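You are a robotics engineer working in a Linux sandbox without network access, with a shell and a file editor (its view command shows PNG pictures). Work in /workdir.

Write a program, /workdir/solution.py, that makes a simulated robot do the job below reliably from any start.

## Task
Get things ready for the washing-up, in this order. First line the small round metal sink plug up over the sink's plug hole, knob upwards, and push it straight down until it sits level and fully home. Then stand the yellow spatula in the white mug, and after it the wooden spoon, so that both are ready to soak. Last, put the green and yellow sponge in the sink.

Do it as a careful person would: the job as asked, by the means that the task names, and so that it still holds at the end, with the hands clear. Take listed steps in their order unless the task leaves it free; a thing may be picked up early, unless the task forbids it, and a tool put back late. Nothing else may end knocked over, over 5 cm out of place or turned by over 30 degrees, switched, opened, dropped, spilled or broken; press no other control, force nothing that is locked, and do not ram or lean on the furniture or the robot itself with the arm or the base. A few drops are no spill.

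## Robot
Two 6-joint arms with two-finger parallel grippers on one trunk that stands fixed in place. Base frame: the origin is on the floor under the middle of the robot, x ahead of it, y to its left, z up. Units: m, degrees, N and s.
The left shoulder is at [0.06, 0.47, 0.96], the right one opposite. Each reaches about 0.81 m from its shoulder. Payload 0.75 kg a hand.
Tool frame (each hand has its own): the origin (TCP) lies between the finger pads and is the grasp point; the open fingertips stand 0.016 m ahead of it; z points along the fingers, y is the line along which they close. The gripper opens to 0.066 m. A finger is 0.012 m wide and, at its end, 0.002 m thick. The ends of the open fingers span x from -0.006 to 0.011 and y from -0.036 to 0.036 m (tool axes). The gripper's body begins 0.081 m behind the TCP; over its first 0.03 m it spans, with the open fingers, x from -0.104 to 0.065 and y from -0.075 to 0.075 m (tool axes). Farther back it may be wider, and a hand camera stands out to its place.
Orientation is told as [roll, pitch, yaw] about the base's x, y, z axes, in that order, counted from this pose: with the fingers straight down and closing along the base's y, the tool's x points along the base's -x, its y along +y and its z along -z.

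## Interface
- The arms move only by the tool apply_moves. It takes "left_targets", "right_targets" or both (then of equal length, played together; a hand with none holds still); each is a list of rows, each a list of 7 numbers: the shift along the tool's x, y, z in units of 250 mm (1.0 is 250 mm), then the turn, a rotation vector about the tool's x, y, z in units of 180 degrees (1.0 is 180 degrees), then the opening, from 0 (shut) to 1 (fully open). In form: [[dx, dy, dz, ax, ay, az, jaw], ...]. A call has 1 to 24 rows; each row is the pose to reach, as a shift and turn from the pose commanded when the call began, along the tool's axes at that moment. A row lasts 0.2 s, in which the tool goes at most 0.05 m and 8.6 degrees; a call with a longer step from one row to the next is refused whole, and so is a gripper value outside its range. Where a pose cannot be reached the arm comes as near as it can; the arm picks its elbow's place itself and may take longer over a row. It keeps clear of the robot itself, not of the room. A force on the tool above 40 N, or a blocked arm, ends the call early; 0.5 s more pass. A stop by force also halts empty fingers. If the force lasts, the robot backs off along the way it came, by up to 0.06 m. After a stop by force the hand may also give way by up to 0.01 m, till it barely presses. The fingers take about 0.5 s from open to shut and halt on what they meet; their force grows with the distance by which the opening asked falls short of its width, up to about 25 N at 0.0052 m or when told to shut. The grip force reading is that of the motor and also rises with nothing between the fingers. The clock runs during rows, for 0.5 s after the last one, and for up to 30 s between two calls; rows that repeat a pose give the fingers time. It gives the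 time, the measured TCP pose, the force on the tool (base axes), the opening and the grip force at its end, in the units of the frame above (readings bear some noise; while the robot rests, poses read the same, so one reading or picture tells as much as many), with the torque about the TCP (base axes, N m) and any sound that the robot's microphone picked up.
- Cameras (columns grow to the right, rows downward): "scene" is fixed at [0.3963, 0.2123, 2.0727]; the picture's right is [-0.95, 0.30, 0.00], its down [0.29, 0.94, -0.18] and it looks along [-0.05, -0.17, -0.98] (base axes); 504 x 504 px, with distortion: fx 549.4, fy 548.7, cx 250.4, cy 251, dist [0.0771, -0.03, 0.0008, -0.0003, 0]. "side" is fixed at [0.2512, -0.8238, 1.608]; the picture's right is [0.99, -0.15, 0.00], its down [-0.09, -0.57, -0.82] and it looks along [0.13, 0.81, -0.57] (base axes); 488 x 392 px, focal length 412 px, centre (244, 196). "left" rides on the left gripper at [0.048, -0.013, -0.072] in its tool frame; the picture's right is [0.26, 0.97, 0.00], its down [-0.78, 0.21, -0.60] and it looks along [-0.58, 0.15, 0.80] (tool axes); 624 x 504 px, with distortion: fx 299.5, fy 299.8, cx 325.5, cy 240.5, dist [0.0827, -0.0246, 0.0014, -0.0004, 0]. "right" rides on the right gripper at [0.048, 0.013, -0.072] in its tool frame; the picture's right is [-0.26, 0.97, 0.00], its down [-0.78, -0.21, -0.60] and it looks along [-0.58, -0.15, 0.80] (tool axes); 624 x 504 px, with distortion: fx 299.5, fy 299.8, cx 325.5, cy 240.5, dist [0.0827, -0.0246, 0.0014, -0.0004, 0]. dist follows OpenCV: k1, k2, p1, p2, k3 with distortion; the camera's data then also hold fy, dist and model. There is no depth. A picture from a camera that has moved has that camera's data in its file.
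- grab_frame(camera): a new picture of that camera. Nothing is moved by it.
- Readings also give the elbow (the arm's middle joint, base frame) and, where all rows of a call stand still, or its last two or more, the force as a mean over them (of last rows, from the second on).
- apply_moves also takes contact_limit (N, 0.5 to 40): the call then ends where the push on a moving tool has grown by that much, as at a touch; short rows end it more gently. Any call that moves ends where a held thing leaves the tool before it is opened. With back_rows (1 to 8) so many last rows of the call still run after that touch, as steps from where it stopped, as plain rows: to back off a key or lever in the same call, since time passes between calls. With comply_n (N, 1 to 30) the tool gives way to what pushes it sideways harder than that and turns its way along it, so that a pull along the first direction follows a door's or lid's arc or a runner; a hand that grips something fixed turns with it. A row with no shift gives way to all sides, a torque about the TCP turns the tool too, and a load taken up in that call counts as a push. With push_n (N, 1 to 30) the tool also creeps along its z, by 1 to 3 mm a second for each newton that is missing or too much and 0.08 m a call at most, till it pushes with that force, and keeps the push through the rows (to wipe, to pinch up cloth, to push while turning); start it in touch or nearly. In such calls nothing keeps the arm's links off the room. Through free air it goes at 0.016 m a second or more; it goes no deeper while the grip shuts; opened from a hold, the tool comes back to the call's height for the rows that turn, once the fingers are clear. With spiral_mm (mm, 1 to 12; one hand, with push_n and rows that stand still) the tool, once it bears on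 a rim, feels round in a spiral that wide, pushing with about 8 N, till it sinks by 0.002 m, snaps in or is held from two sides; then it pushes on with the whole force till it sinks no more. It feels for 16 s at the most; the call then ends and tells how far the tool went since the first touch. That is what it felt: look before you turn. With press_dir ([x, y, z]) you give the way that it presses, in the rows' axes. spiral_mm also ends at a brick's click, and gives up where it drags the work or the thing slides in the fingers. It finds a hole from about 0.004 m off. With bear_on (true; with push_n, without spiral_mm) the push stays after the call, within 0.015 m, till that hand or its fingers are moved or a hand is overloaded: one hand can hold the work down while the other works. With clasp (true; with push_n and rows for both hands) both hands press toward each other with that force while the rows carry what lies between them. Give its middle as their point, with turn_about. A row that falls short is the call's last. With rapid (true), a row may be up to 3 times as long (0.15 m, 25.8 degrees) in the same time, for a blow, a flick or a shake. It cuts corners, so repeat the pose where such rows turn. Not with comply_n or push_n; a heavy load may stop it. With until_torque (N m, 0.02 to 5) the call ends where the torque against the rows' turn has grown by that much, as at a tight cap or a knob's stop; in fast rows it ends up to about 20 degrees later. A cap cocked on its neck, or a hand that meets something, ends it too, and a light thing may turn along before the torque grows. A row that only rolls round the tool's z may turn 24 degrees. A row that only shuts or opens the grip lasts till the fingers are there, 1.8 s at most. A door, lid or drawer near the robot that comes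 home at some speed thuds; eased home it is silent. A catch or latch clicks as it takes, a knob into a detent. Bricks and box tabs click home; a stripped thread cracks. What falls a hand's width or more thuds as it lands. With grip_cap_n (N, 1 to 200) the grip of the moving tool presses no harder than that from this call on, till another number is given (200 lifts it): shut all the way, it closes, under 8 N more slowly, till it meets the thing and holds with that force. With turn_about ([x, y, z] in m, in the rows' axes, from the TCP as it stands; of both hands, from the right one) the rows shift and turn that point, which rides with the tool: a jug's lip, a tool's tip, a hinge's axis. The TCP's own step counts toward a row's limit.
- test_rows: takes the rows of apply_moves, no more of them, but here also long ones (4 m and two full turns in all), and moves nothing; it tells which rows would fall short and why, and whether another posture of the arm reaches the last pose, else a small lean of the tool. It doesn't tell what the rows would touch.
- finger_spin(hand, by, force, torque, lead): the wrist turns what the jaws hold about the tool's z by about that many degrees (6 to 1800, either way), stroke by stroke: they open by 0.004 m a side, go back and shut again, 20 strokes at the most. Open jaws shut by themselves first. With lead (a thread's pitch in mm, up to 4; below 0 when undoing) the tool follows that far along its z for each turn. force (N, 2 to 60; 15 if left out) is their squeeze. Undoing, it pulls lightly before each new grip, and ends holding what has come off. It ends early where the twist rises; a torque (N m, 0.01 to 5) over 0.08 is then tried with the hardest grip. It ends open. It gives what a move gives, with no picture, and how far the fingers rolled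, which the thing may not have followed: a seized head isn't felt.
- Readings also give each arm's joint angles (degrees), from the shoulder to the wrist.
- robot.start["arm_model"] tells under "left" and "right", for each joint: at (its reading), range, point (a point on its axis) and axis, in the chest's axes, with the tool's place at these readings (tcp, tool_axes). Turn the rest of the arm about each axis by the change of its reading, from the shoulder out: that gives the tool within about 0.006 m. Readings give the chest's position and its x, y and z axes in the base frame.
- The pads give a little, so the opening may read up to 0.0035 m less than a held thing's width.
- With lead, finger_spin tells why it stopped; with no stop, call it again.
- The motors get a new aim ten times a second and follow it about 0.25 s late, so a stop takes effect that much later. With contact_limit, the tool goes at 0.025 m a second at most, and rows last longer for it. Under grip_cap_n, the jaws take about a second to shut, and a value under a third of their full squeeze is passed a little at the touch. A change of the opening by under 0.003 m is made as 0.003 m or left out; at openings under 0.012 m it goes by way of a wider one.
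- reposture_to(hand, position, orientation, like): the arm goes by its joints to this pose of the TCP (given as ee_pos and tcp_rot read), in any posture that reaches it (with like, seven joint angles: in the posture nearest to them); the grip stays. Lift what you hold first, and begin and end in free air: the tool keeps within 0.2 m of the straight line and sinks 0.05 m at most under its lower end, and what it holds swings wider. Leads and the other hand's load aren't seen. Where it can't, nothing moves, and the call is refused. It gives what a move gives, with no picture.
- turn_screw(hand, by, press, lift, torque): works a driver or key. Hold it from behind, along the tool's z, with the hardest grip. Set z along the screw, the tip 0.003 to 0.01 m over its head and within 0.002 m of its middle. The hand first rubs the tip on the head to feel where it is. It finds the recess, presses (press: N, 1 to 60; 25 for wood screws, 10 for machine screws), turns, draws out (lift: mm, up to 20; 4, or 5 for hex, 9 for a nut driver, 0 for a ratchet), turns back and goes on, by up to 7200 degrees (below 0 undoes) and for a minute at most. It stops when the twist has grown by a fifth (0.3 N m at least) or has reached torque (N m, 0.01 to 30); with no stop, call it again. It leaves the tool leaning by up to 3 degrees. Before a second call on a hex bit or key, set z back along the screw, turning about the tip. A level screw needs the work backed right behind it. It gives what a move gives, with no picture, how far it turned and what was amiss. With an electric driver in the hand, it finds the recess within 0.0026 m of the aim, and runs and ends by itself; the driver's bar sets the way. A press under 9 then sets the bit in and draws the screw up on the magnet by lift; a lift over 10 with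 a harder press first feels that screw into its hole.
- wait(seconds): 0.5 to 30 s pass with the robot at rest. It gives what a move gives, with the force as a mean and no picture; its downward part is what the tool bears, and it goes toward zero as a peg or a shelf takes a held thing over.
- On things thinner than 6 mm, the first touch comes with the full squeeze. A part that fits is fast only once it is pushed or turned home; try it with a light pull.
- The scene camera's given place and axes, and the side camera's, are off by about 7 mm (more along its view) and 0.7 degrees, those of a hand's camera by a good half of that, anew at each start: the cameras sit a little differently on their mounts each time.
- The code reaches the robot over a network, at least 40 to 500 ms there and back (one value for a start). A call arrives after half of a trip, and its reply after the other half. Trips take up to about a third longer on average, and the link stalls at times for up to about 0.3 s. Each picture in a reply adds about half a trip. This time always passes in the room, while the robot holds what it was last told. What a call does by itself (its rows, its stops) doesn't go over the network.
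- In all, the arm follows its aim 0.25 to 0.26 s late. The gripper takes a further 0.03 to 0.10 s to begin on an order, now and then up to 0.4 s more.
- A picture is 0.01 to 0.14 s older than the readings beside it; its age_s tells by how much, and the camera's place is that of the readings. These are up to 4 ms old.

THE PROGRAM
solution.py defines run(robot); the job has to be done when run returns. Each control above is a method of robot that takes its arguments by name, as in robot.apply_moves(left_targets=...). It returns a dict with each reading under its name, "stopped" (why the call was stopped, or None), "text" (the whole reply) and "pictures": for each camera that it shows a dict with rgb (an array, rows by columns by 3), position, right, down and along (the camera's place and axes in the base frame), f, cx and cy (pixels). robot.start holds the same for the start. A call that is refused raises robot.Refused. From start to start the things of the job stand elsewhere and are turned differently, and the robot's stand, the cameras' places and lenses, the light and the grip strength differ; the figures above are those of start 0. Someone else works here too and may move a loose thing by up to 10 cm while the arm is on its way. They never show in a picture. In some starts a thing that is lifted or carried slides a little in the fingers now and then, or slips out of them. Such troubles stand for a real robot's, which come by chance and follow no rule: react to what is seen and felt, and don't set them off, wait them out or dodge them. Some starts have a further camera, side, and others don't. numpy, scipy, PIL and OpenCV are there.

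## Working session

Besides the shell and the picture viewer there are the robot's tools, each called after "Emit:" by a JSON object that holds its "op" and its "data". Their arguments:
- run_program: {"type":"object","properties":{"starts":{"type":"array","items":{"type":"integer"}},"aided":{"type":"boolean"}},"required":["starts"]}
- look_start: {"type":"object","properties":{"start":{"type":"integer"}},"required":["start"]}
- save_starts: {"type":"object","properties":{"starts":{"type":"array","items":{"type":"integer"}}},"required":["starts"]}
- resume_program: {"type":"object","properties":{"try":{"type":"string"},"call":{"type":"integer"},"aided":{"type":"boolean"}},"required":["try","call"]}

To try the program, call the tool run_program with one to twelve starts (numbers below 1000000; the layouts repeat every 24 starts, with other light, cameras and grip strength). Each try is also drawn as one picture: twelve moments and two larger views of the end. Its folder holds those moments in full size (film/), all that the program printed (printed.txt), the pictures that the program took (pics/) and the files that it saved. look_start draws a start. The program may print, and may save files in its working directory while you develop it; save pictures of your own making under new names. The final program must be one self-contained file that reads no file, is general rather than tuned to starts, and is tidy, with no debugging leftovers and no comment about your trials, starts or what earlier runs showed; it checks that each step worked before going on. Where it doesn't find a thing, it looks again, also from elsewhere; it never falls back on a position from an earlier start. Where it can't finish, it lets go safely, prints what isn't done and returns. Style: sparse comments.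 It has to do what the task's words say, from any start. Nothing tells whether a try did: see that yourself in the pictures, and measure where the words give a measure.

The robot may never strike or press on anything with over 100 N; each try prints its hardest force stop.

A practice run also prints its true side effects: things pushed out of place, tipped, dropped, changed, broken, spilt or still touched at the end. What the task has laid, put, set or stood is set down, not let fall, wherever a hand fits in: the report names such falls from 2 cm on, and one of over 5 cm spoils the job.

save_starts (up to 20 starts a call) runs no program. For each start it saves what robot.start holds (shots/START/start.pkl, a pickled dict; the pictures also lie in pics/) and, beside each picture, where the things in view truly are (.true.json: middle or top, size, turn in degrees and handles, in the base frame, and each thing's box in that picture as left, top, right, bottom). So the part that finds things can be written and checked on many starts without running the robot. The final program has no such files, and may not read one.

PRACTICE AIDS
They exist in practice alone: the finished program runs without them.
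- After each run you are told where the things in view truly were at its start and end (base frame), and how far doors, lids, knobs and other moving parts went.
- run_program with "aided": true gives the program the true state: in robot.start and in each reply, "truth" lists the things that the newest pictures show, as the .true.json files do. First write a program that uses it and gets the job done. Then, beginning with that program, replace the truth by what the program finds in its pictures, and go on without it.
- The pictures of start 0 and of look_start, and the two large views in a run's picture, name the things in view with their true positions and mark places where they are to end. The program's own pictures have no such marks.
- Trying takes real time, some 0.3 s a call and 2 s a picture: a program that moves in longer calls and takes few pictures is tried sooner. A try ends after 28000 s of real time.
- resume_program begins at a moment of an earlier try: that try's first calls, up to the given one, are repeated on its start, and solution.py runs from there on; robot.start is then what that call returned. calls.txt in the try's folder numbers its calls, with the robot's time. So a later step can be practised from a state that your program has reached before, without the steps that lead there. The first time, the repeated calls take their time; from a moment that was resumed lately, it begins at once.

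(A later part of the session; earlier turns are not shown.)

Emit:
{"op": "run_program", "data": {"starts": [3012,3013,3014,3015,3016,3017,3018,3019,3020,3021,3022,3023]}}

```text
start 3012: the program ran to its end; ended at 345 s after 217 calls; force stops 0; side effects: none; picture: runs/054_start3012/film.png
truly, at the start (base frame, m): plug middle [0.323, -0.152, 0.923], turned -105.0 degrees; kitchen sink plug hole top [0.623, -0.211, 0.74], turned -90.0 degrees; spatula middle [0.4, 0.267, 0.913], turned -90.0 degrees; mug middle [0.456, 0.081, 0.957], turned -152.0 degrees; wooden spoon middle [0.321, 0.123, 0.918], turned 83.0 degrees; sponge middle [0.334, -0.281, 0.926]; sink bowl inside top [0.593, -0.211, 0.74], turned -90.0 degrees; kettle lid middle [0.671, 0.264, 1.125], turned to -0.0 degrees (shut 0.0, open 82.0); kettle switch middle [0.573, 0.212, 0.948], turned to 0.0 degrees (shut 0.0, open 14.0)
truly, at the end (base frame, m): plug middle [0.626, -0.21, 0.753], turned -118.0 degrees; kitchen sink plug hole top [0.623, -0.211, 0.74], turned -90.0 degrees; spatula middle [0.577, 0.106, 1.011], turned -11.0 degrees; mug middle [0.526, 0.103, 0.957], turned -152.0 degrees; wooden spoon middle [0.499, 0.123, 1.063], turned -16.0 degrees; sponge middle [0.521, -0.142, 0.756]; sink bowl inside top [0.593, -0.211, 0.74], turned -90.0 degrees; milk pan middle [0.414, -0.832, 1.007], turned 160.0 degrees
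truly, parts that move: kettle lid turns from 0 (shut) to 82 (open) degrees: -0 at the start, -0 to -0 on the way, -0 at the end; kettle switch turns from 0 (shut) to 14 (open) degrees: 0 at the start, 0 to 0 on the way, 0 at the end; top kitchen unit drawer slides from 0 (shut) to 475 (open) mm: 0 at the start, 0 to 0 on the way, 0 at the end; tap spout turns from 0 (shut) to 60 (open) degrees: 0 at the start, 0 to 0 on the way, 0 at the end; tap lever turns from 0 (shut) to 40 (open) degrees: 0 at the start, 0 to 0 on the way, 0 at the end; second kitchen unit drawer slides from 0 (shut) to 475 (open) mm: 0 at the start, 0 to 0 on the way, 0 at the end; kitchen unit sink cupboard door turns from 0 (shut) to 94 (open) degrees: 0 at the start, 0 to 0 on the way, 0 at the end
The plug slipped out of the fingers.
All done.

start 3013: the program ran to its end; ended at 409 s after 236 calls; force stops 0; side effects: none; picture: runs/054_start3013/film.png
truly, at the start (base frame, m): plug middle [0.365, -0.081, 0.923], turned 166.0 degrees; kitchen sink plug hole top [0.673, -0.21, 0.74], turned -90.0 degrees; spatula middle [0.427, 0.357, 0.913], turned -173.0 degrees; mug middle [0.55, 0.208, 0.957], turned 90.0 degrees; wooden spoon middle [0.44, 0.146, 0.918], turned 79.0 degrees; sponge middle [0.386, -0.278, 0.927]; sink bowl inside top [0.643, -0.21, 0.74], turned -90.0 degrees; kettle switch middle [0.623, 0.213, 0.948], turned to 0.0 degrees (shut 0.0, open 14.0)
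truly, at the end (base frame, m): plug middle [0.672, -0.212, 0.753], turned 133.0 degrees; kitchen sink plug hole top [0.673, -0.21, 0.74], turned -90.0 degrees; spatula middle [0.585, 0.191, 1.012], turned 1.0 degrees; mug middle [0.55, 0.208, 0.957], turned 90.0 degrees; wooden spoon middle [0.504, 0.186, 1.062], turned 3.0 degrees; sponge middle [0.587, -0.114, 0.756]; sink bowl inside top [0.643, -0.21, 0.74], turned -90.0 degrees; milk pan middle [0.464, -0.832, 1.007], turned 160.0 degrees
truly, parts that move: kettle switch turns from 0 (shut) to 14 (open) degrees: 0 at the start, 0 to 0 on the way, 0 at the end; top kitchen unit drawer slides from 0 (shut) to 475 (open) mm: 0 at the start, 0 to 0 on the way, 0 at the end; tap spout turns from 0 (shut) to 60 (open) degrees: 0 at the start, 0 to 0 on the way, 0 at the end; tap lever turns from 0 (shut) to 40 (open) degrees: 0 at the start, 0 to 0 on the way, 0 at the end; second kitchen unit drawer slides from 0 (shut) to 475 (open) mm: 0 at the start, 0 to 0 on the way, 0 at the end; kitchen unit sink cupboard door turns from 0 (shut) to 94 (open) degrees: 0 at the start, 0 to 0 on the way, 0 at the end; kettle lid turns from 0 (shut) to 82 (open) degrees: -0 at the start, -0 to -0 on the way, -0 at the end; wall cupboard light button slides from 0 (shut) to 2 (open) mm: -0 at the start, -0 to -0 on the way, -0 at the end
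All done.

start 3014: the program ran to its end; ended at 278 s after 182 calls; force stops 0; side effects: none; picture: runs/054_start3014/film.png
truly, at the start (base frame, m): plug middle [0.327, -0.166, 0.923], turned -47.0 degrees; kitchen sink plug hole top [0.623, -0.26, 0.74], turned -90.0 degrees; spatula middle [0.453, 0.285, 0.913], turned 46.0 degrees; mug middle [0.468, 0.041, 0.957], turned -7.0 degrees; wooden spoon middle [0.33, 0.1, 0.918], turned -90.0 degrees; sponge middle [0.31, -0.296, 0.926]; sink bowl inside top [0.593, -0.26, 0.74], turned -90.0 degrees
truly, at the end (base frame, m): plug middle [0.622, -0.26, 0.753], turned -79.0 degrees; kitchen sink plug hole top [0.623, -0.26, 0.74], turned -90.0 degrees; spatula middle [0.483, 0.032, 1.012], turned -19.0 degrees; mug middle [0.468, 0.041, 0.957], turned -7.0 degrees; wooden spoon middle [0.409, 0.064, 1.062], turned -31.0 degrees; sponge middle [0.519, -0.195, 0.756]; sink bowl inside top [0.593, -0.26, 0.74], turned -90.0 degrees
truly, parts that move: kettle switch turns from 0 (shut) to 14 (open) degrees: 0 at the start, 0 to 0 on the way, 0 at the end; top kitchen unit drawer slides from 0 (shut) to 475 (open) mm: 0 at the start, 0 to 0 on the way, 0 at the end; kettle lid turns from 0 (shut) to 82 (open) degrees: -0 at the start, -0 to -0 on the way, -0 at the end; tap spout turns from 0 (shut) to 60 (open) degrees: 0 at the start, 0 to 0 on the way, 0 at the end; tap lever turns from 0 (shut) to 40 (open) degrees: 0 at the start, 0 to 0 on the way, 0 at the end; second kitchen unit drawer slides from 0 (shut) to 475 (open) mm: 0 at the start, 0 to 0 on the way, 0 at the end; kitchen unit sink cupboard door turns from 0 (shut) to 94 (open) degrees: 0 at the start, 0 to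 0 on the way, 0 at the end
All done.

start 3015: the program ran to its end; ended at 412 s after 233 calls; force stops 0; side effects: none; picture: runs/054_start3015/film.png
truly, at the start (base frame, m): plug middle [0.261, -0.098, 0.923], turned -93.0 degrees; kitchen sink plug hole top [0.573, -0.211, 0.74], turned -90.0 degrees; spatula middle [0.433, 0.278, 0.913], turned -55.0 degrees; mug middle [0.414, 0.08, 0.957], turned 169.0 degrees; wooden spoon middle [0.28, 0.15, 0.918], turned -90.0 degrees; sponge middle [0.267, -0.205, 0.926]; sink bowl inside top [0.543, -0.211, 0.74], turned -90.0 degrees; kettle lid middle [0.621, 0.264, 1.125], turned to -0.0 degrees (shut 0.0, open 82.0); tap spout middle [0.7, -0.211, 1.182], turned to 0.0 degrees (shut 0.0, open 60.0); kettle switch middle [0.523, 0.212, 0.948], turned to 0.0 degrees (shut 0.0, open 14.0); kettle middle [0.62, 0.236, 1.024], turned -90.0 degrees
truly, at the end (base frame, m): plug middle [0.571, -0.209, 0.753], turned -123.0 degrees; kitchen sink plug hole top [0.573, -0.211, 0.74], turned -90.0 degrees; spatula middle [0.465, 0.063, 1.013], turned -23.0 degrees; mug middle [0.414, 0.08, 0.957], turned 169.0 degrees; wooden spoon middle [0.39, 0.097, 1.062], turned -29.0 degrees; sponge middle [0.47, -0.143, 0.756]; sink bowl inside top [0.543, -0.211, 0.74], turned -90.0 degrees; milk pan middle [0.364, -0.832, 1.007], turned 160.0 degrees
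truly, parts that move: kettle lid turns from 0 (shut) to 82 (open) degrees: -0 at the start, -0 to -0 on the way, -0 at the end; tap spout turns from 0 (shut) to 60 (open) degrees: 0 at the start, 0 to 0 on the way, 0 at the end; kettle switch turns from 0 (shut) to 14 (open) degrees: 0 at the start, 0 to 0 on the way, 0 at the end; top kitchen unit drawer slides from 0 (shut) to 475 (open) mm: 0 at the start, 0 to 0 on the way, 0 at the end; tap lever turns from 0 (shut) to 40 (open) degrees: 0 at the start, 0 to 0 on the way, 0 at the end; second kitchen unit drawer slides from 0 (shut) to 475 (open) mm: 0 at the start, 0 to 0 on the way, 0 at the end; kitchen unit sink cupboard door turns from 0 (shut) to 94 (open) degrees: 0 at the start, 0 to 0 on the way, 0 at the end; third kitchen unit drawer slides from 0 (shut) to 475 (open) mm: 0 at the start, 0 to 0 on the way, 0 at the end
All done.

start 3016: the program ran to its end; ended at 335 s after 199 calls; force stops 0; side effects: none; picture: runs/054_start3016/film.png
truly, at the start (base frame, m): plug middle [0.321, -0.029, 0.923], turned 117.0 degrees; kitchen sink plug hole top [0.623, -0.11, 0.74], turned -90.0 degrees; spatula middle [0.421, 0.286, 0.913], turned 87.0 degrees; mug middle [0.52, 0.254, 0.957], turned 82.0 degrees; wooden spoon middle [0.301, 0.234, 0.918], turned -89.0 degrees; sponge middle [0.326, -0.227, 0.926]; sink bowl inside top [0.593, -0.11, 0.74], turned -90.0 degrees; milk pan middle [0.414, -0.732, 1.007], turned 160.0 degrees; kettle switch middle [0.573, 0.313, 0.948], turned to 0.0 degrees (shut 0.0, open 14.0); kettle lid middle [0.671, 0.365, 1.125], turned to -0.0 degrees (shut 0.0, open 82.0); kettle middle [0.67, 0.337, 1.024], turned -90.0 degrees
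truly, at the end (base frame, m): plug middle [0.623, -0.111, 0.753], turned 92.0 degrees; kitchen sink plug hole top [0.623, -0.11, 0.74], turned -90.0 degrees; spatula middle [0.508, 0.235, 1.013], turned -164.0 degrees; mug middle [0.52, 0.254, 0.957], turned 83.0 degrees; wooden spoon middle [0.462, 0.236, 1.044], turned -5.0 degrees; sponge middle [0.498, -0.072, 0.756]; sink bowl inside top [0.593, -0.11, 0.74], turned -90.0 degrees; milk pan middle [0.414, -0.732, 1.007], turned 160.0 degrees; kettle switch middle [0.573, 0.313, 0.948], turned to 0.0 degrees (shut 0.0, open 14.0); kettle lid middle [0.671, 0.365, 1.125], turned to -0.0 degrees (shut 0.0, open 82.0)
truly, parts that move: kettle switch turns from 0 (shut) to 14 (open) degrees: 0 at the start, 0 to 0 on the way, 0 at the end; kettle lid turns from 0 (shut) to 82 (open) degrees: -0 at the start, -0 to -0 on the way, -0 at the end; top kitchen unit drawer slides from 0 (shut) to 475 (open) mm: 0 at the start, 0 to 0 on the way, 0 at the end; tap spout turns from 0 (shut) to 60 (open) degrees: 0 at the start, 0 to 0 on the way, 0 at the end; tap lever turns from 0 (shut) to 40 (open) degrees: 0 at the start, 0 to 0 on the way, 0 at the end; second kitchen unit drawer slides from 0 (shut) to 475 (open) mm: 0 at the start, 0 to 0 on the way, 0 at the end; kitchen unit sink cupboard door turns from 0 (shut) to 94 (open) degrees: 0 at the start, 0 to 0 on the way, 0 at the end; wall cupboard light button slides from 0 (shut) to 2 (open) mm: -0 at the start, -0 to -0 on the way, -0 at the end
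All done.

start 3017: the program ran to its end; ended at 337 s after 185 calls; force stops 1, the hardest at 40 N; side effects: none; picture: runs/054_start3017/film.png
truly, at the start (base frame, m): plug middle [0.266, -0.176, 0.923], turned 42.0 degrees; kitchen sink plug hole top [0.573, -0.261, 0.74], turned -90.0 degrees; spatula middle [0.372, 0.242, 0.913], turned 89.0 degrees; mug middle [0.407, 0.042, 0.957], turned 3.0 degrees; wooden spoon middle [0.28, 0.1, 0.918], turned -90.0 degrees; sponge middle [0.265, -0.34, 0.926]; sink bowl inside top [0.543, -0.261, 0.74], turned -90.0 degrees; tap spout middle [0.7, -0.261, 1.182], turned to 0.0 degrees (shut 0.0, open 60.0); kettle lid middle [0.621, 0.214, 1.125], turned to -0.0 degrees (shut 0.0, open 82.0); kettle switch middle [0.523, 0.162, 0.948], turned to 0.0 degrees (shut 0.0, open 14.0)
truly, at the end (base frame, m): plug middle [0.572, -0.26, 0.753], turned 12.0 degrees; kitchen sink plug hole top [0.573, -0.261, 0.74], turned -90.0 degrees; spatula middle [0.419, 0.022, 1.012], turned -33.0 degrees; mug middle [0.407, 0.042, 0.957], turned 3.0 degrees; wooden spoon middle [0.349, 0.063, 1.062], turned -30.0 degrees; sponge middle [0.472, -0.195, 0.756]; sink bowl inside top [0.543, -0.261, 0.74], turned -90.0 degrees
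truly, parts that move: tap spout turns from 0 (shut) to 60 (open) degrees: 0 at the start, 0 to 0 on the way, 0 at the end; kettle lid turns from 0 (shut) to 82 (open) degrees: -0 at the start, -0 to -0 on the way, -0 at the end; kettle switch turns from 0 (shut) to 14 (open) degrees: 0 at the start, 0 to 0 on the way, 0 at the end; top kitchen unit drawer slides from 0 (shut) to 475 (open) mm: 0 at the start, 0 to 0 on the way, 0 at the end; tap lever turns from 0 (shut) to 40 (open) degrees: 0 at the start, 0 to 0 on the way, 0 at the end; second kitchen unit drawer slides from 0 (shut) to 475 (open) mm: 0 at the start, 0 to 0 on the way, 0 at the end; kitchen unit sink cupboard door turns from 0 (shut) to 94 (open) degrees: 0 at the start, 0 to 0 on the way, 0 at the end
All done.

start 3018: the program ran to its end; ended at 313 s after 211 calls; force stops 0; side effects: none; picture: runs/054_start3018/film.png
truly, at the start (base frame, m): plug middle [0.312, -0.144, 0.923], turned -120.0 degrees; kitchen sink plug hole top [0.623, -0.21, 0.74], turned -90.0 degrees; spatula middle [0.4, 0.268, 0.913], turned -90.0 degrees; mug middle [0.501, 0.289, 0.957], turned -70.0 degrees; wooden spoon middle [0.33, 0.15, 0.918], turned -90.0 degrees; sponge middle [0.314, -0.279, 0.926]; sink bowl inside top [0.593, -0.21, 0.74], turned -90.0 degrees; kettle lid middle [0.671, 0.265, 1.125], turned to -0.0 degrees (shut 0.0, open 82.0); kettle switch middle [0.573, 0.213, 0.948], turned to 0.0 degrees (shut 0.0, open 14.0); milk pan middle [0.414, -0.832, 1.007], turned 160.0 degrees
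truly, at the end (base frame, m): plug middle [0.621, -0.209, 0.753], turned -151.0 degrees; kitchen sink plug hole top [0.623, -0.21, 0.74], turned -90.0 degrees; spatula middle [0.53, 0.306, 1.011], turned -1.0 degrees; mug middle [0.501, 0.289, 0.957], turned -70.0 degrees; wooden spoon middle [0.453, 0.301, 1.063], turned 5.0 degrees; sponge middle [0.521, -0.143, 0.756]; sink bowl inside top [0.593, -0.21, 0.74], turned -90.0 degrees; milk pan middle [0.414, -0.832, 1.007], turned 160.0 degrees
truly, parts that move: kettle lid turns from 0 (shut) to 82 (open) degrees: -0 at the start, -0 to -0 on the way, -0 at the end; kettle switch turns from 0 (shut) to 14 (open) degrees: 0 at the start, 0 to 0 on the way, 0 at the end; top kitchen unit drawer slides from 0 (shut) to 475 (open) mm: 0 at the start, 0 to 0 on the way, 0 at the end; tap spout turns from 0 (shut) to 60 (open) degrees: 0 at the start, 0 to 0 on the way, 0 at the end; tap lever turns from 0 (shut) to 40 (open) degrees: 0 at the start, 0 to 0 on the way, 0 at the end; second kitchen unit drawer slides from 0 (shut) to 475 (open) mm: 0 at the start, 0 to 0 on the way, 0 at the end; kitchen unit sink cupboard door turns from 0 (shut) to 94 (open) degrees: 0 at the start, 0 to 0 on the way, 0 at the end; wall cupboard light button slides from 0 (shut) to 2 (open) mm: -0 at the start, -0 to -0 on the way, -0 at the end
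All done.

start 3019: the program ran to its end; ended at 317 s after 186 calls; force stops 0; side effects: none; picture: runs/054_start3019/film.png
truly, at the start (base frame, m): plug middle [0.391, -0.117, 0.925], turned -180.0 degrees; kitchen sink plug hole top [0.673, -0.16, 0.74], turned -90.0 degrees; spatula middle [0.45, 0.318, 0.913], turned -90.0 degrees; mug middle [0.546, 0.303, 0.957], turned -173.0 degrees; wooden spoon middle [0.383, 0.145, 0.918], turned -93.0 degrees; sponge middle [0.379, -0.307, 0.93]; sink bowl inside top [0.643, -0.16, 0.74], turned -90.0 degrees; milk pan middle [0.464, -0.782, 1.007], turned 160.0 degrees; kettle switch middle [0.623, 0.263, 0.948], turned to 0.0 degrees (shut 0.0, open 14.0)
truly, at the end (base frame, m): plug middle [0.675, -0.159, 0.753], turned 167.0 degrees; kitchen sink plug hole top [0.673, -0.16, 0.74], turned -90.0 degrees; spatula middle [0.555, 0.307, 1.014], turned 169.0 degrees; mug middle [0.546, 0.303, 0.957], turned -173.0 degrees; wooden spoon middle [0.509, 0.302, 1.046], turned 6.0 degrees; sponge middle [0.575, -0.094, 0.756]; sink bowl inside top [0.643, -0.16, 0.74], turned -90.0 degrees; milk pan middle [0.464, -0.782, 1.007], turned 160.0 degrees
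truly, parts that move: kettle switch turns from 0 (shut) to 14 (open) degrees: 0 at the start, 0 to 0 on the way, 0 at the end; top kitchen unit drawer slides from 0 (shut) to 475 (open) mm: 0 at the start, 0 to 0 on the way, 0 at the end; tap spout turns from 0 (shut) to 60 (open) degrees: 0 at the start, 0 to 0 on the way, 0 at the end; tap lever turns from 0 (shut) to 40 (open) degrees: 0 at the start, 0 to 0 on the way, 0 at the end; second kitchen unit drawer slides from 0 (shut) to 475 (open) mm: 0 at the start, 0 to 0 on the way, 0 at the end; kitchen unit sink cupboard door turns from 0 (shut) to 94 (open) degrees: 0 at the start, 0 to 0 on the way, 0 at the end; kettle lid turns from 0 (shut) to 82 (open) degrees: -0 at the start, -0 to -0 on the way, -0 at the end; third kitchen unit drawer slides from 0 (shut) to 475 (open) mm: 0 at the start, 0 to 0 on the way, 0 at the end
All done.

start 3020: the program ran to its end; ended at 312 s after 196 calls; force stops 0; side effects: none; picture: runs/054_start3020/film.png
truly, at the start (base frame, m): plug middle [0.27, -0.064, 0.923], turned 3.0 degrees; kitchen sink plug hole top [0.573, -0.161, 0.74], turned -90.0 degrees; spatula middle [0.389, 0.42, 0.913], turned -175.0 degrees; mug middle [0.469, 0.097, 0.957], turned -64.0 degrees; wooden spoon middle [0.333, 0.177, 0.919], turned 84.0 degrees; sponge middle [0.273, -0.241, 0.926]; sink bowl inside top [0.543, -0.161, 0.74], turned -90.0 degrees; kettle switch middle [0.524, 0.262, 0.948], turned to 0.0 degrees (shut 0.0, open 14.0); kettle lid middle [0.621, 0.314, 1.125], turned to -0.0 degrees (shut 0.0, open 82.0); tap spout middle [0.7, -0.161, 1.182], turned to 0.0 degrees (shut 0.0, open 60.0); kettle middle [0.62, 0.286, 1.024], turned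 -90.0 degrees
truly, at the end (base frame, m): plug middle [0.573, -0.16, 0.753], turned -30.0 degrees; kitchen sink plug hole top [0.573, -0.161, 0.74], turned -90.0 degrees; spatula middle [0.494, 0.099, 1.013], turned -23.0 degrees; mug middle [0.469, 0.097, 0.957], turned -64.0 degrees; wooden spoon middle [0.416, 0.127, 1.061], turned -19.0 degrees; sponge middle [0.468, -0.096, 0.756]; sink bowl inside top [0.543, -0.161, 0.74], turned -90.0 degrees; milk pan middle [0.364, -0.782, 1.007], turned 160.0 degrees; kettle switch middle [0.524, 0.262, 0.948], turned to 0.0 degrees (shut 0.0, open 14.0); kettle lid middle [0.621, 0.314, 1.125], turned to -0.0 degrees (shut 0.0, open 82.0)
truly, parts that move: kettle switch turns from 0 (shut) to 14 (open) degrees: 0 at the start, 0 to 0 on the way, 0 at the end; kettle lid turns from 0 (shut) to 82 (open) degrees: -0 at the start, -0 to -0 on the way, -0 at the end; tap spout turns from 0 (shut) to 60 (open) degrees: 0 at the start, 0 to 0 on the way, 0 at the end; top kitchen unit drawer slides from 0 (shut) to 475 (open) mm: 0 at the start, 0 to 0 on the way, 0 at the end; tap lever turns from 0 (shut) to 40 (open) degrees: 0 at the start, 0 to 0 on the way, 0 at the end; second kitchen unit drawer slides from 0 (shut) to 475 (open) mm: 0 at the start, 0 to 0 on the way, 0 at the end; kitchen unit sink cupboard door turns from 0 (shut) to 94 (open) degrees: 0 at the start, 0 to 0 on the way, 0 at the end
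All done.

start 3021: the program ran to its end; ended at 296 s after 191 calls; force stops 0; side effects: none; picture: runs/054_start3021/film.png
truly, at the start (base frame, m): plug middle [0.287, -0.16, 0.925], turned 168.0 degrees; kitchen sink plug hole top [0.573, -0.26, 0.74], turned -90.0 degrees; spatula middle [0.35, 0.218, 0.913], turned -90.0 degrees; mug middle [0.459, 0.116, 0.957], turned 74.0 degrees; wooden spoon middle [0.272, 0.137, 0.918], turned -88.0 degrees; sponge middle [0.273, -0.359, 0.926]; sink bowl inside top [0.543, -0.26, 0.74], turned -90.0 degrees; kettle lid middle [0.621, 0.215, 1.125], turned to -0.0 degrees (shut 0.0, open 82.0); tap spout middle [0.7, -0.26, 1.182], turned to 0.0 degrees (shut 0.0, open 60.0)
truly, at the end (base frame, m): plug middle [0.573, -0.261, 0.753], turned 134.0 degrees; kitchen sink plug hole top [0.573, -0.26, 0.74], turned -90.0 degrees; spatula middle [0.488, 0.09, 1.012], turned -16.0 degrees; mug middle [0.459, 0.116, 0.957], turned 74.0 degrees; wooden spoon middle [0.412, 0.118, 1.062], turned -28.0 degrees; sponge middle [0.469, -0.193, 0.756]; sink bowl inside top [0.543, -0.26, 0.74], turned -90.0 degrees; milk pan middle [0.364, -0.882, 1.007], turned 160.0 degrees
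truly, parts that move: kettle lid turns from 0 (shut) to 82 (open) degrees: -0 at the start, -0 to -0 on the way, -0 at the end; tap spout turns from 0 (shut) to 60 (open) degrees: 0 at the start, 0 to 0 on the way, 0 at the end; kettle switch turns from 0 (shut) to 14 (open) degrees: 0 at the start, 0 to 0 on the way, 0 at the end; top kitchen unit drawer slides from 0 (shut) to 475 (open) mm: 0 at the start, 0 to 0 on the way, 0 at the end; tap lever turns from 0 (shut) to 40 (open) degrees: 0 at the start, 0 to 0 on the way, 0 at the end; second kitchen unit drawer slides from 0 (shut) to 475 (open) mm: 0 at the start, 0 to 0 on the way, 0 at the end; kitchen unit sink cupboard door turns from 0 (shut) to 94 (open) degrees: 0 at the start, 0 to 0 on the way, 0 at the end; third kitchen unit drawer slides from 0 (shut) to 475 (open) mm: 0 at the start, 0 to 0 on the way, 0 at the end
All done.

start 3022: the program ran to its end; ended at 287 s after 190 calls; force stops 0; side effects: none; picture: runs/054_start3022/film.png
truly, at the start (base frame, m): plug middle [0.262, -0.099, 0.923], turned 17.0 degrees; kitchen sink plug hole top [0.573, -0.211, 0.74], turned -90.0 degrees; spatula middle [0.423, 0.251, 0.913], turned 42.0 degrees; mug middle [0.417, 0.07, 0.957], turned 107.0 degrees; wooden spoon middle [0.258, 0.153, 0.918], turned -91.0 degrees; sponge middle [0.268, -0.259, 0.927]; sink bowl inside top [0.543, -0.211, 0.74], turned -90.0 degrees; kettle lid middle [0.621, 0.264, 1.125], turned to -0.0 degrees (shut 0.0, open 82.0); tap spout middle [0.7, -0.211, 1.182], turned to 0.0 degrees (shut 0.0, open 60.0); kettle switch middle [0.523, 0.212, 0.948], turned to 0.0 degrees (shut 0.0, open 14.0); kettle middle [0.62, 0.236, 1.024], turned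 -90.0 degrees
truly, at the end (base frame, m): plug middle [0.572, -0.211, 0.753], turned -14.0 degrees; kitchen sink plug hole top [0.573, -0.211, 0.74], turned -90.0 degrees; spatula middle [0.453, 0.038, 1.012], turned -26.0 degrees; mug middle [0.417, 0.07, 0.957], turned 107.0 degrees; wooden spoon middle [0.382, 0.076, 1.062], turned -32.0 degrees; sponge middle [0.468, -0.146, 0.756]; sink bowl inside top [0.543, -0.211, 0.74], turned -90.0 degrees; milk pan middle [0.364, -0.832, 1.007], turned 160.0 degrees
truly, parts that move: kettle lid turns from 0 (shut) to 82 (open) degrees: -0 at the start, -0 to -0 on the way, -0 at the end; tap spout turns from 0 (shut) to 60 (open) degrees: 0 at the start, 0 to 0 on the way, 0 at the end; kettle switch turns from 0 (shut) to 14 (open) degrees: 0 at the start, 0 to 0 on the way, 0 at the end; top kitchen unit drawer slides from 0 (shut) to 475 (open) mm: 0 at the start, 0 to 0 on the way, 0 at the end; tap lever turns from 0 (shut) to 40 (open) degrees: 0 at the start, 0 to 0 on the way, 0 at the end; second kitchen unit drawer slides from 0 (shut) to 475 (open) mm: 0 at the start, 0 to 0 on the way, 0 at the end; kitchen unit sink cupboard door turns from 0 (shut) to 94 (open) degrees: 0 at the start, 0 to 0 on the way, 0 at the end; third kitchen unit drawer slides from 0 (shut) to 475 (open) mm: 0 at the start, 0 to 0 on the way, 0 at the end
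All done.

start 3023: the program ran to its end; ended at 359 s after 194 calls; force stops 0; side effects: none; picture: runs/054_start3023/film.png
truly, at the start (base frame, m): plug middle [0.323, -0.215, 0.923], turned 25.0 degrees; kitchen sink plug hole top [0.623, -0.211, 0.74], turned -90.0 degrees; spatula middle [0.37, 0.269, 0.913], turned -99.0 degrees; mug middle [0.48, 0.318, 0.957], turned 66.0 degrees; wooden spoon middle [0.406, 0.078, 0.918], turned 176.0 degrees; sponge middle [0.33, -0.396, 0.926]; sink bowl inside top [0.593, -0.211, 0.74], turned -90.0 degrees; kettle lid middle [0.671, 0.264, 1.125], turned to -0.0 degrees (shut 0.0, open 82.0); kettle switch middle [0.573, 0.212, 0.948], turned to 0.0 degrees (shut 0.0, open 14.0)
truly, at the end (base frame, m): plug middle [0.622, -0.211, 0.753], turned 4.0 degrees; kitchen sink plug hole top [0.623, -0.211, 0.74], turned -90.0 degrees; spatula middle [0.461, 0.303, 1.013], turned 180.0 degrees; mug middle [0.48, 0.318, 0.957], turned 66.0 degrees; wooden spoon middle [0.419, 0.297, 1.047], turned 5.0 degrees; sponge middle [0.504, -0.169, 0.756]; sink bowl inside top [0.593, -0.211, 0.74], turned -90.0 degrees; milk pan middle [0.414, -0.832, 1.007], turned 160.0 degrees
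truly, parts that move: kettle lid turns from 0 (shut) to 82 (open) degrees: -0 at the start, -0 to -0 on the way, -0 at the end; kettle switch turns from 0 (shut) to 14 (open) degrees: 0 at the start, 0 to 0 on the way, 0 at the end; top kitchen unit drawer slides from 0 (shut) to 475 (open) mm: 0 at the start, 0 to 0 on the way, 0 at the end; tap spout turns from 0 (shut) to 60 (open) degrees: 0 at the start, 0 to 0 on the way, 0 at the end; tap lever turns from 0 (shut) to 40 (open) degrees: 0 at the start, 0 to 0 on the way, 0 at the end; second kitchen unit drawer slides from 0 (shut) to 475 (open) mm: 0 at the start, 0 to 0 on the way, 0 at the end; kitchen unit sink cupboard door turns from 0 (shut) to 94 (open) degrees: 0 at the start, 0 to 0 on the way, 0 at the end; wall cupboard light button slides from 0 (shut) to 2 (open) mm: -0 at the start, -0 to -0 on the way, -0 at the end
All done.
```

```bash
cd /workdir && python3 - <<'EOF'
import cv2,numpy as np,glob
ims=[]
for d in sorted(glob.glob('runs/054_*')):
    f=sorted(glob.glob(d+'/pics/*_scene.png'))[-1]; im=cv2.imread(f); im=cv2.resize(im,(400,400),interpolation=cv2.INTER_AREA)
    cv2.putText(im,d[-4:],(5,20),0,0.7,(0,255,255),2); ims.append(im)
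cv2.imwrite('v/end.png',np.vstack([np.hstack(ims[i:i+4]) for i in (0,4,8)]))
EOF
awk '{d=$2-p; p=$2; printf "%s:%s%s ",$1,$2,substr($4,1,1)}' runs/054_start3017/calls.txt
```

```text
1:1.3w 2:1.6g 3:3.8a 4:5.3w 5:5.7g 6:7.3w 7:7.9g 8:10.9a 9:12.2w 10:12.6g 11:14.4w 12:14.7g 13:30.0a 14:31.4w 15:31.8g 16:36.3a 17:37.7w 18:38.1g 19:44.7a 20:46.0w 21:46.4g 22:52.4a 23:53.8w 24:54.2g 25:55.2g 26:56.9a 27:60.3a 28:61.8w 29:62.1g 30:63.1g 31:65.5a 32:66.9a 33:68.4w 34:68.9g 35:69.4g 36:71.3a 37:73.0a 38:74.7a 39:75.9a 40:77.8a 41:80.7a 42:83.0a 43:84.3w 44:84.8g 45:87.1a 46:89.0a 47:90.5w 48:90.9g 49:94.2a 50:96.1a 51:97.5a 52:99.5a 53:101.0a 54:102.3w 55:102.7g 56:108.1a 57:111.3a 58:112.7w 59:113.0g 60:118.0a 61:119.4w 62:119.7g 63:124.4a 64:127.9a 65:129.3w 66:129.6g 67:130.8g 68:131.9g 69:133.7a 70:135.8a 71:137.2w 72:137.7g 73:138.9g 74:141.4a 75:142.8w 76:143.1g 77:143.8g 78:145.7a 79:147.3a 80:148.5a 81:149.9a 82:151.2a 83:153.1a 84:153.4g 85:157.9a 86:161.4a 87:162.7w 88:163.1g 89:164.6a 90:168.8a 91:170.2w 92:170.6g 93:173.4a 94:174.8w 95:175.2g 96:178.7a 97:180.1a 98:181.7a 99:183.1a 100:184.6a 101:186.0w 102:186.4g 103:189.2a 104:190.7w 105:191.1g 106:193.5a 107:195.7a 108:197.1a 109:198.6w 110:199.0g 111:201.2w 112:201.6g 113:202.8g 114:207.3a 115:207.6g 116:212.5a 117:216.6a 118:217.0g 119:218.1g 120:219.8a 121:224.0a 122:225.3w 123:225.7g 124:226.7g 125:229.2a 126:230.5w 127:231.0g 128:231.6g 129:233.8a 130:235.3a 131:236.7a 132:238.0a 133:240.1a 134:240.4g 135:246.9a 136:248.2w 137:248.7g 138:250.2a 139:254.4a 140:255.7w 141:256.1g 142:259.6a 143:261.0a 144:262.4w 145:262.8g 146:266.7a 147:268.1w 148:268.6g 149:270.8a 150:272.9a 151:274.4a 152:275.7w 153:276.2g 154:278.2w 155:278.6g 156:279.8g 157:284.5a 158:288.7a 159:289.2g 160:294.4a 161:294.8g 162:297.0a 163:299.6a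 164:300.9w 165:301.3g 166:302.3g 167:304.6a 168:305.9w 169:306.3g 170:306.9g 171:308.9a 172:310.2w 173:310.6g 174:311.3g 175:313.1a 176:314.6a 177:316.7a 178:317.9a 179:320.4a 180:325.6a 181:327.5a 182:329.1a 183:331.4a 184:335.9a 185:336.3g 
```

View /workdir/v/end.png

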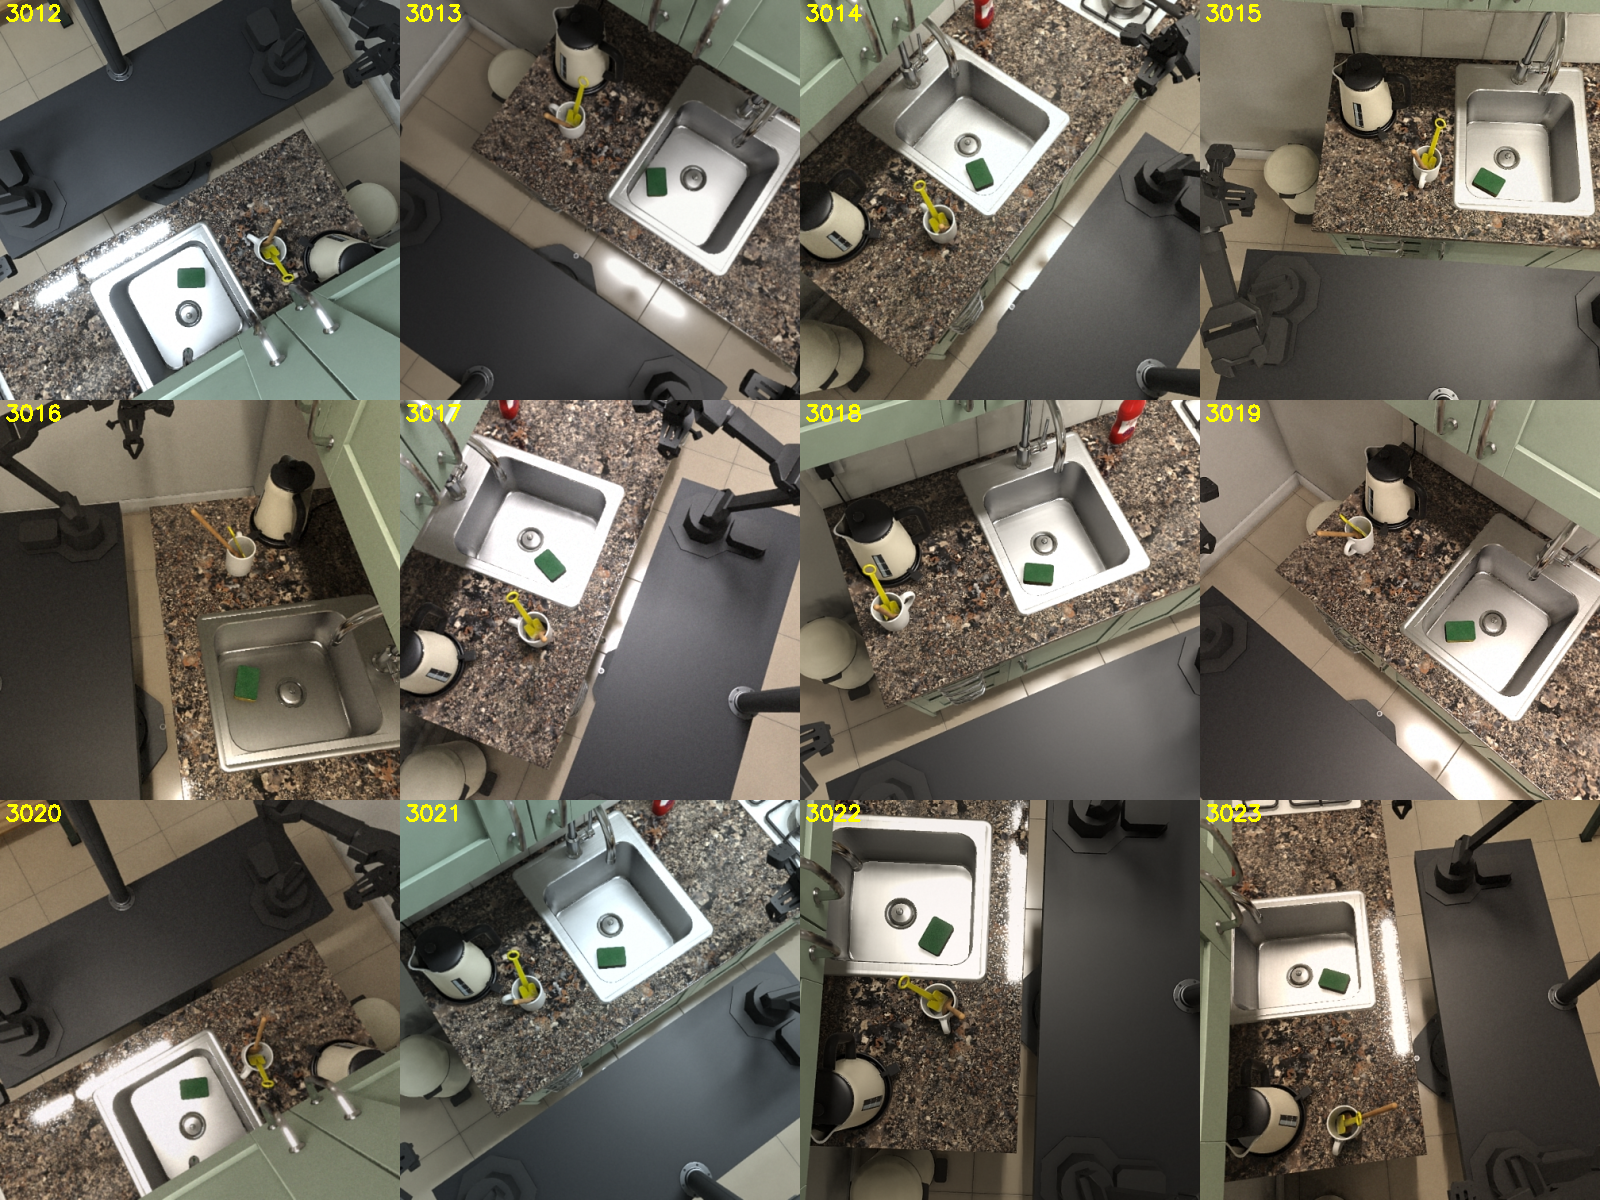

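View /workdir/runs/054_start3017/film.png

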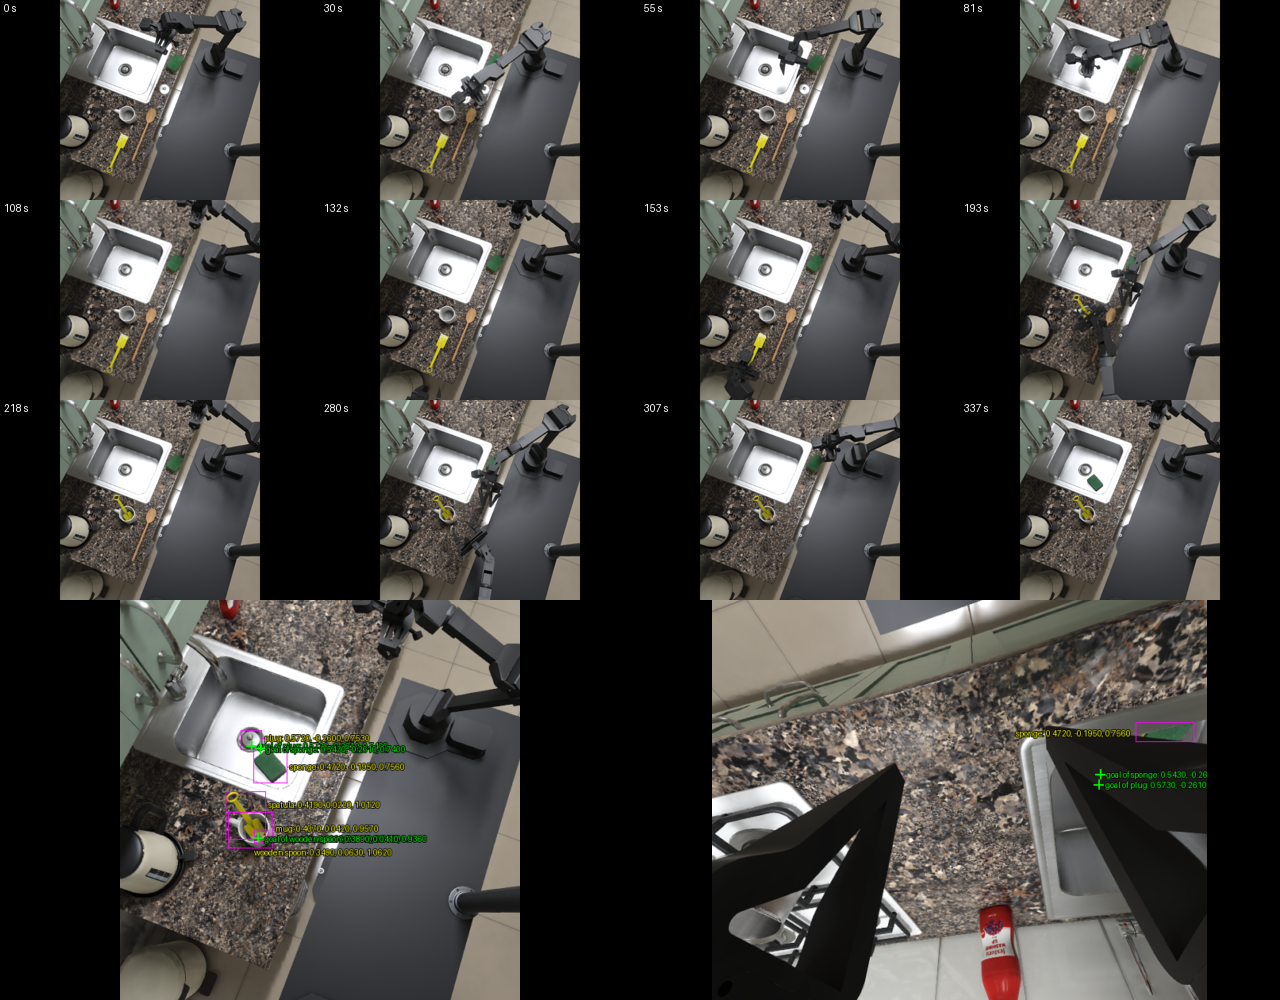

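```bash
cd /workdir && md5sum solution.py final_candidate.py && wc -l solution.py && ls runs | tail -14 && grep -n "open(\|pickle\|truth\|imwrite\|\.save(" solution.py; grep -n "#" solution.py | head -60
```

```text
418099743688e6c2bbd227a79c326356  solution.py
418099743688e6c2bbd227a79c326356  final_candidate.py
1718 solution.py
053_start135
053_start139
054_start3012
054_start3013
054_start3014
054_start3015
054_start3016
054_start3017
054_start3018
054_start3019
054_start3020
054_start3021
054_start3022
054_start3023
26:# ---------------------------------------------------------------- geometry
87:# ---------------------------------------------------------------- cameras
245:# Outline of an open finger in the tool's axes: back edge, end, front edge.
304:# ---------------------------------------------------------------- arms
380:    # The error of the read pose: offsets of the joints and of the scene's frame, and a smooth rest.
581:# ---------------------------------------------------------------- finding things
731:    # Rings: radius, height, and the weights of an edge along the ring and of roughness on it.
916:# ---------------------------------------------------------------- keeping clear of the room
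918:# Balls (x, y, z, radius) that cover the shut finger on the tool's +y side, and the rest of the hand.
924:# The tap and the kettle as upright posts (x, y from the plug hole, radius, foot, top).
981:# ---------------------------------------------------------------- looking and moving about
983:# Ways to leave a pose or to come to it: so far up, and so far back toward the shoulder.
986:# Where a hand's camera is pointed to search the worktop and the sink (x and y from the plug hole).
1184:        # The empty plug hole looks somewhat like the plug.
1248:# ---------------------------------------------------------------- the job
1255:# Where along it a utensil is best held, and its tip's offset and its lean in the mug, away from the hand.
1257:# The least and the greatest opening with each thing between the fingers.
1315:    # ---- picking up
1398:    # ---- the plug
1488:    # ---- the utensils
1630:    # ---- the sponge
1687:    # ---- giving up
```

```bash
cd /workdir && for s in 3012 3017; do d=$(ls -d runs/054_start$s); echo == $d; ls $d; cat $d/printed.txt | head -30; wc -l $d/calls.txt; done
```

```text
== runs/054_start3012
calls.txt
film
film.png
pics
printed.txt
solution.py
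The plug slipped out of the fingers.
All done.
217 runs/054_start3012/calls.txt
== runs/054_start3017
calls.txt
film
film.png
pics
printed.txt
solution.py
All done.
185 runs/054_start3017/calls.txt
```

```bash
cd /workdir && cat runs/054_start3017/calls.txt | cut -c1-170; for d in runs/054_start30*; do echo $d $(md5sum < $d/solution.py | cut -c1-8) $(tr '\n' '|' < $d/printed.txt); done
```

```text
1 1.3 s wait
2 1.6 s grab_frame
3 3.8 s apply_moves
4 5.3 s wait
5 5.7 s grab_frame
6 7.3 s wait
7 7.9 s grab_frame
8 10.9 s apply_moves
9 12.2 s wait
10 12.6 s grab_frame
11 14.4 s wait
12 14.7 s grab_frame
13 30.0 s apply_moves
14 31.4 s wait
15 31.8 s grab_frame
16 36.3 s apply_moves
17 37.7 s wait
18 38.1 s grab_frame
19 44.7 s apply_moves
20 46.0 s wait
21 46.4 s grab_frame
22 52.4 s apply_moves
23 53.8 s wait
24 54.2 s grab_frame
25 55.2 s grab_frame
26 56.9 s apply_moves
27 60.3 s apply_moves
28 61.8 s wait
29 62.1 s grab_frame
30 63.1 s grab_frame
31 65.5 s apply_moves
32 66.9 s apply_moves
33 68.4 s wait
34 68.9 s grab_frame
35 69.4 s grab_frame
36 71.3 s apply_moves
37 73.0 s apply_moves
38 74.7 s apply_moves
39 75.9 s apply_moves
40 77.8 s apply_moves
41 80.7 s apply_moves
42 83.0 s apply_moves
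43 84.3 s wait
44 84.8 s grab_frame
45 87.1 s apply_moves
46 89.0 s apply_moves
47 90.5 s wait
48 90.9 s grab_frame
49 94.2 s apply_moves
50 96.1 s apply_moves
51 97.5 s apply_moves
52 99.5 s apply_moves
53 101.0 s apply_moves
54 102.3 s wait
55 102.7 s grab_frame
56 108.1 s apply_moves
57 111.3 s apply_moves
58 112.7 s wait
59 113.0 s grab_frame
60 118.0 s apply_moves
61 119.4 s wait
62 119.7 s grab_frame
63 124.4 s apply_moves
64 127.9 s apply_moves
65 129.3 s wait
66 129.6 s grab_frame
67 130.8 s grab_frame
68 131.9 s grab_frame
69 133.7 s apply_moves
70 135.8 s apply_moves
71 137.2 s wait
72 137.7 s grab_frame
73 138.9 s grab_frame
74 141.4 s apply_moves
75 142.8 s wait
76 143.1 s grab_frame
77 143.8 s grab_frame
78 145.7 s apply_moves
79 147.3 s apply_moves
80 148.5 s apply_moves
81 149.9 s apply_moves
82 151.2 s apply_moves
83 153.1 s apply_moves
84 153.4 s grab_frame
85 157.9 s apply_moves
86 161.4 s apply_moves
87 162.7 s wait
88 163.1 s grab_frame
89 164.6 s apply_moves
90 168.8 s apply_moves
91 170.2 s wait
92 170.6 s grab_frame
93 173.4 s apply_moves
94 174.8 s wait
95 175.2 s grab_frame
96 178.7 s apply_moves
97 180.1 s apply_moves
98 181.7 s apply_moves
99 183.1 s apply_moves
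100 184.6 s apply_moves
101 186.0 s wait
102 186.4 s grab_frame
103 189.2 s apply_moves
104 190.7 s wait
105 191.1 s grab_frame
106 193.5 s apply_moves
107 195.7 s apply_moves
108 197.1 s apply_moves
109 198.6 s wait
110 199.0 s grab_frame
111 201.2 s wait
112 201.6 s grab_frame
113 202.8 s grab_frame
114 207.3 s apply_moves
115 207.6 s grab_frame
116 212.5 s apply_moves
117 216.6 s apply_moves
118 217.0 s grab_frame
119 218.1 s grab_frame
120 219.8 s apply_moves
121 224.0 s apply_moves
122 225.3 s wait
123 225.7 s grab_frame
124 226.7 s grab_frame
125 229.2 s apply_moves
126 230.5 s wait
127 231.0 s grab_frame
128 231.6 s grab_frame
129 233.8 s apply_moves
130 235.3 s apply_moves
131 236.7 s apply_moves
132 238.0 s apply_moves
133 240.1 s apply_moves
134 240.4 s grab_frame
135 246.9 s apply_moves
136 248.2 s wait
137 248.7 s grab_frame
138 250.2 s apply_moves
139 254.4 s apply_moves
140 255.7 s wait
141 256.1 s grab_frame
142 259.6 s apply_moves
143 261.0 s apply_moves
144 262.4 s wait
145 262.8 s grab_frame
146 266.7 s apply_moves
147 268.1 s wait
148 268.6 s grab_frame
149 270.8 s apply_moves
150 272.9 s apply_moves
151 274.4 s apply_moves
152 275.7 s wait
153 276.2 s grab_frame
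154 278.2 s wait
155 278.6 s grab_frame
156 279.8 s grab_frame
157 284.5 s apply_moves
158 288.7 s apply_moves
159 289.2 s grab_frame
160 294.4 s apply_moves
161 294.8 s grab_frame
162 297.0 s apply_moves
163 299.6 s apply_moves
164 300.9 s wait
165 301.3 s grab_frame
166 302.3 s grab_frame
167 304.6 s apply_moves
168 305.9 s wait
169 306.3 s grab_frame
170 306.9 s grab_frame
171 308.9 s apply_moves
172 310.2 s wait
173 310.6 s grab_frame
174 311.3 s grab_frame
175 313.1 s apply_moves
176 314.6 s apply_moves
177 316.7 s apply_moves
178 317.9 s apply_moves
179 320.4 s apply_moves
180 325.6 s apply_moves
181 327.5 s apply_moves
182 329.1 s apply_moves
183 331.4 s apply_moves
184 335.9 s apply_moves
185 336.3 s grab_frame
runs/054_start3012 41809974 The plug slipped out of the fingers.|All done.|
runs/054_start3013 41809974 All done.|
runs/054_start3014 41809974 All done.|
runs/054_start3015 41809974 All done.|
runs/054_start3016 41809974 All done.|
runs/054_start3017 41809974 All done.|
runs/054_start3018 41809974 All done.|
runs/054_start3019 41809974 All done.|
runs/054_start3020 41809974 All done.|
runs/054_start3021 41809974 All done.|
runs/054_start3022 41809974 All done.|
runs/054_start3023 41809974 All done.|
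```

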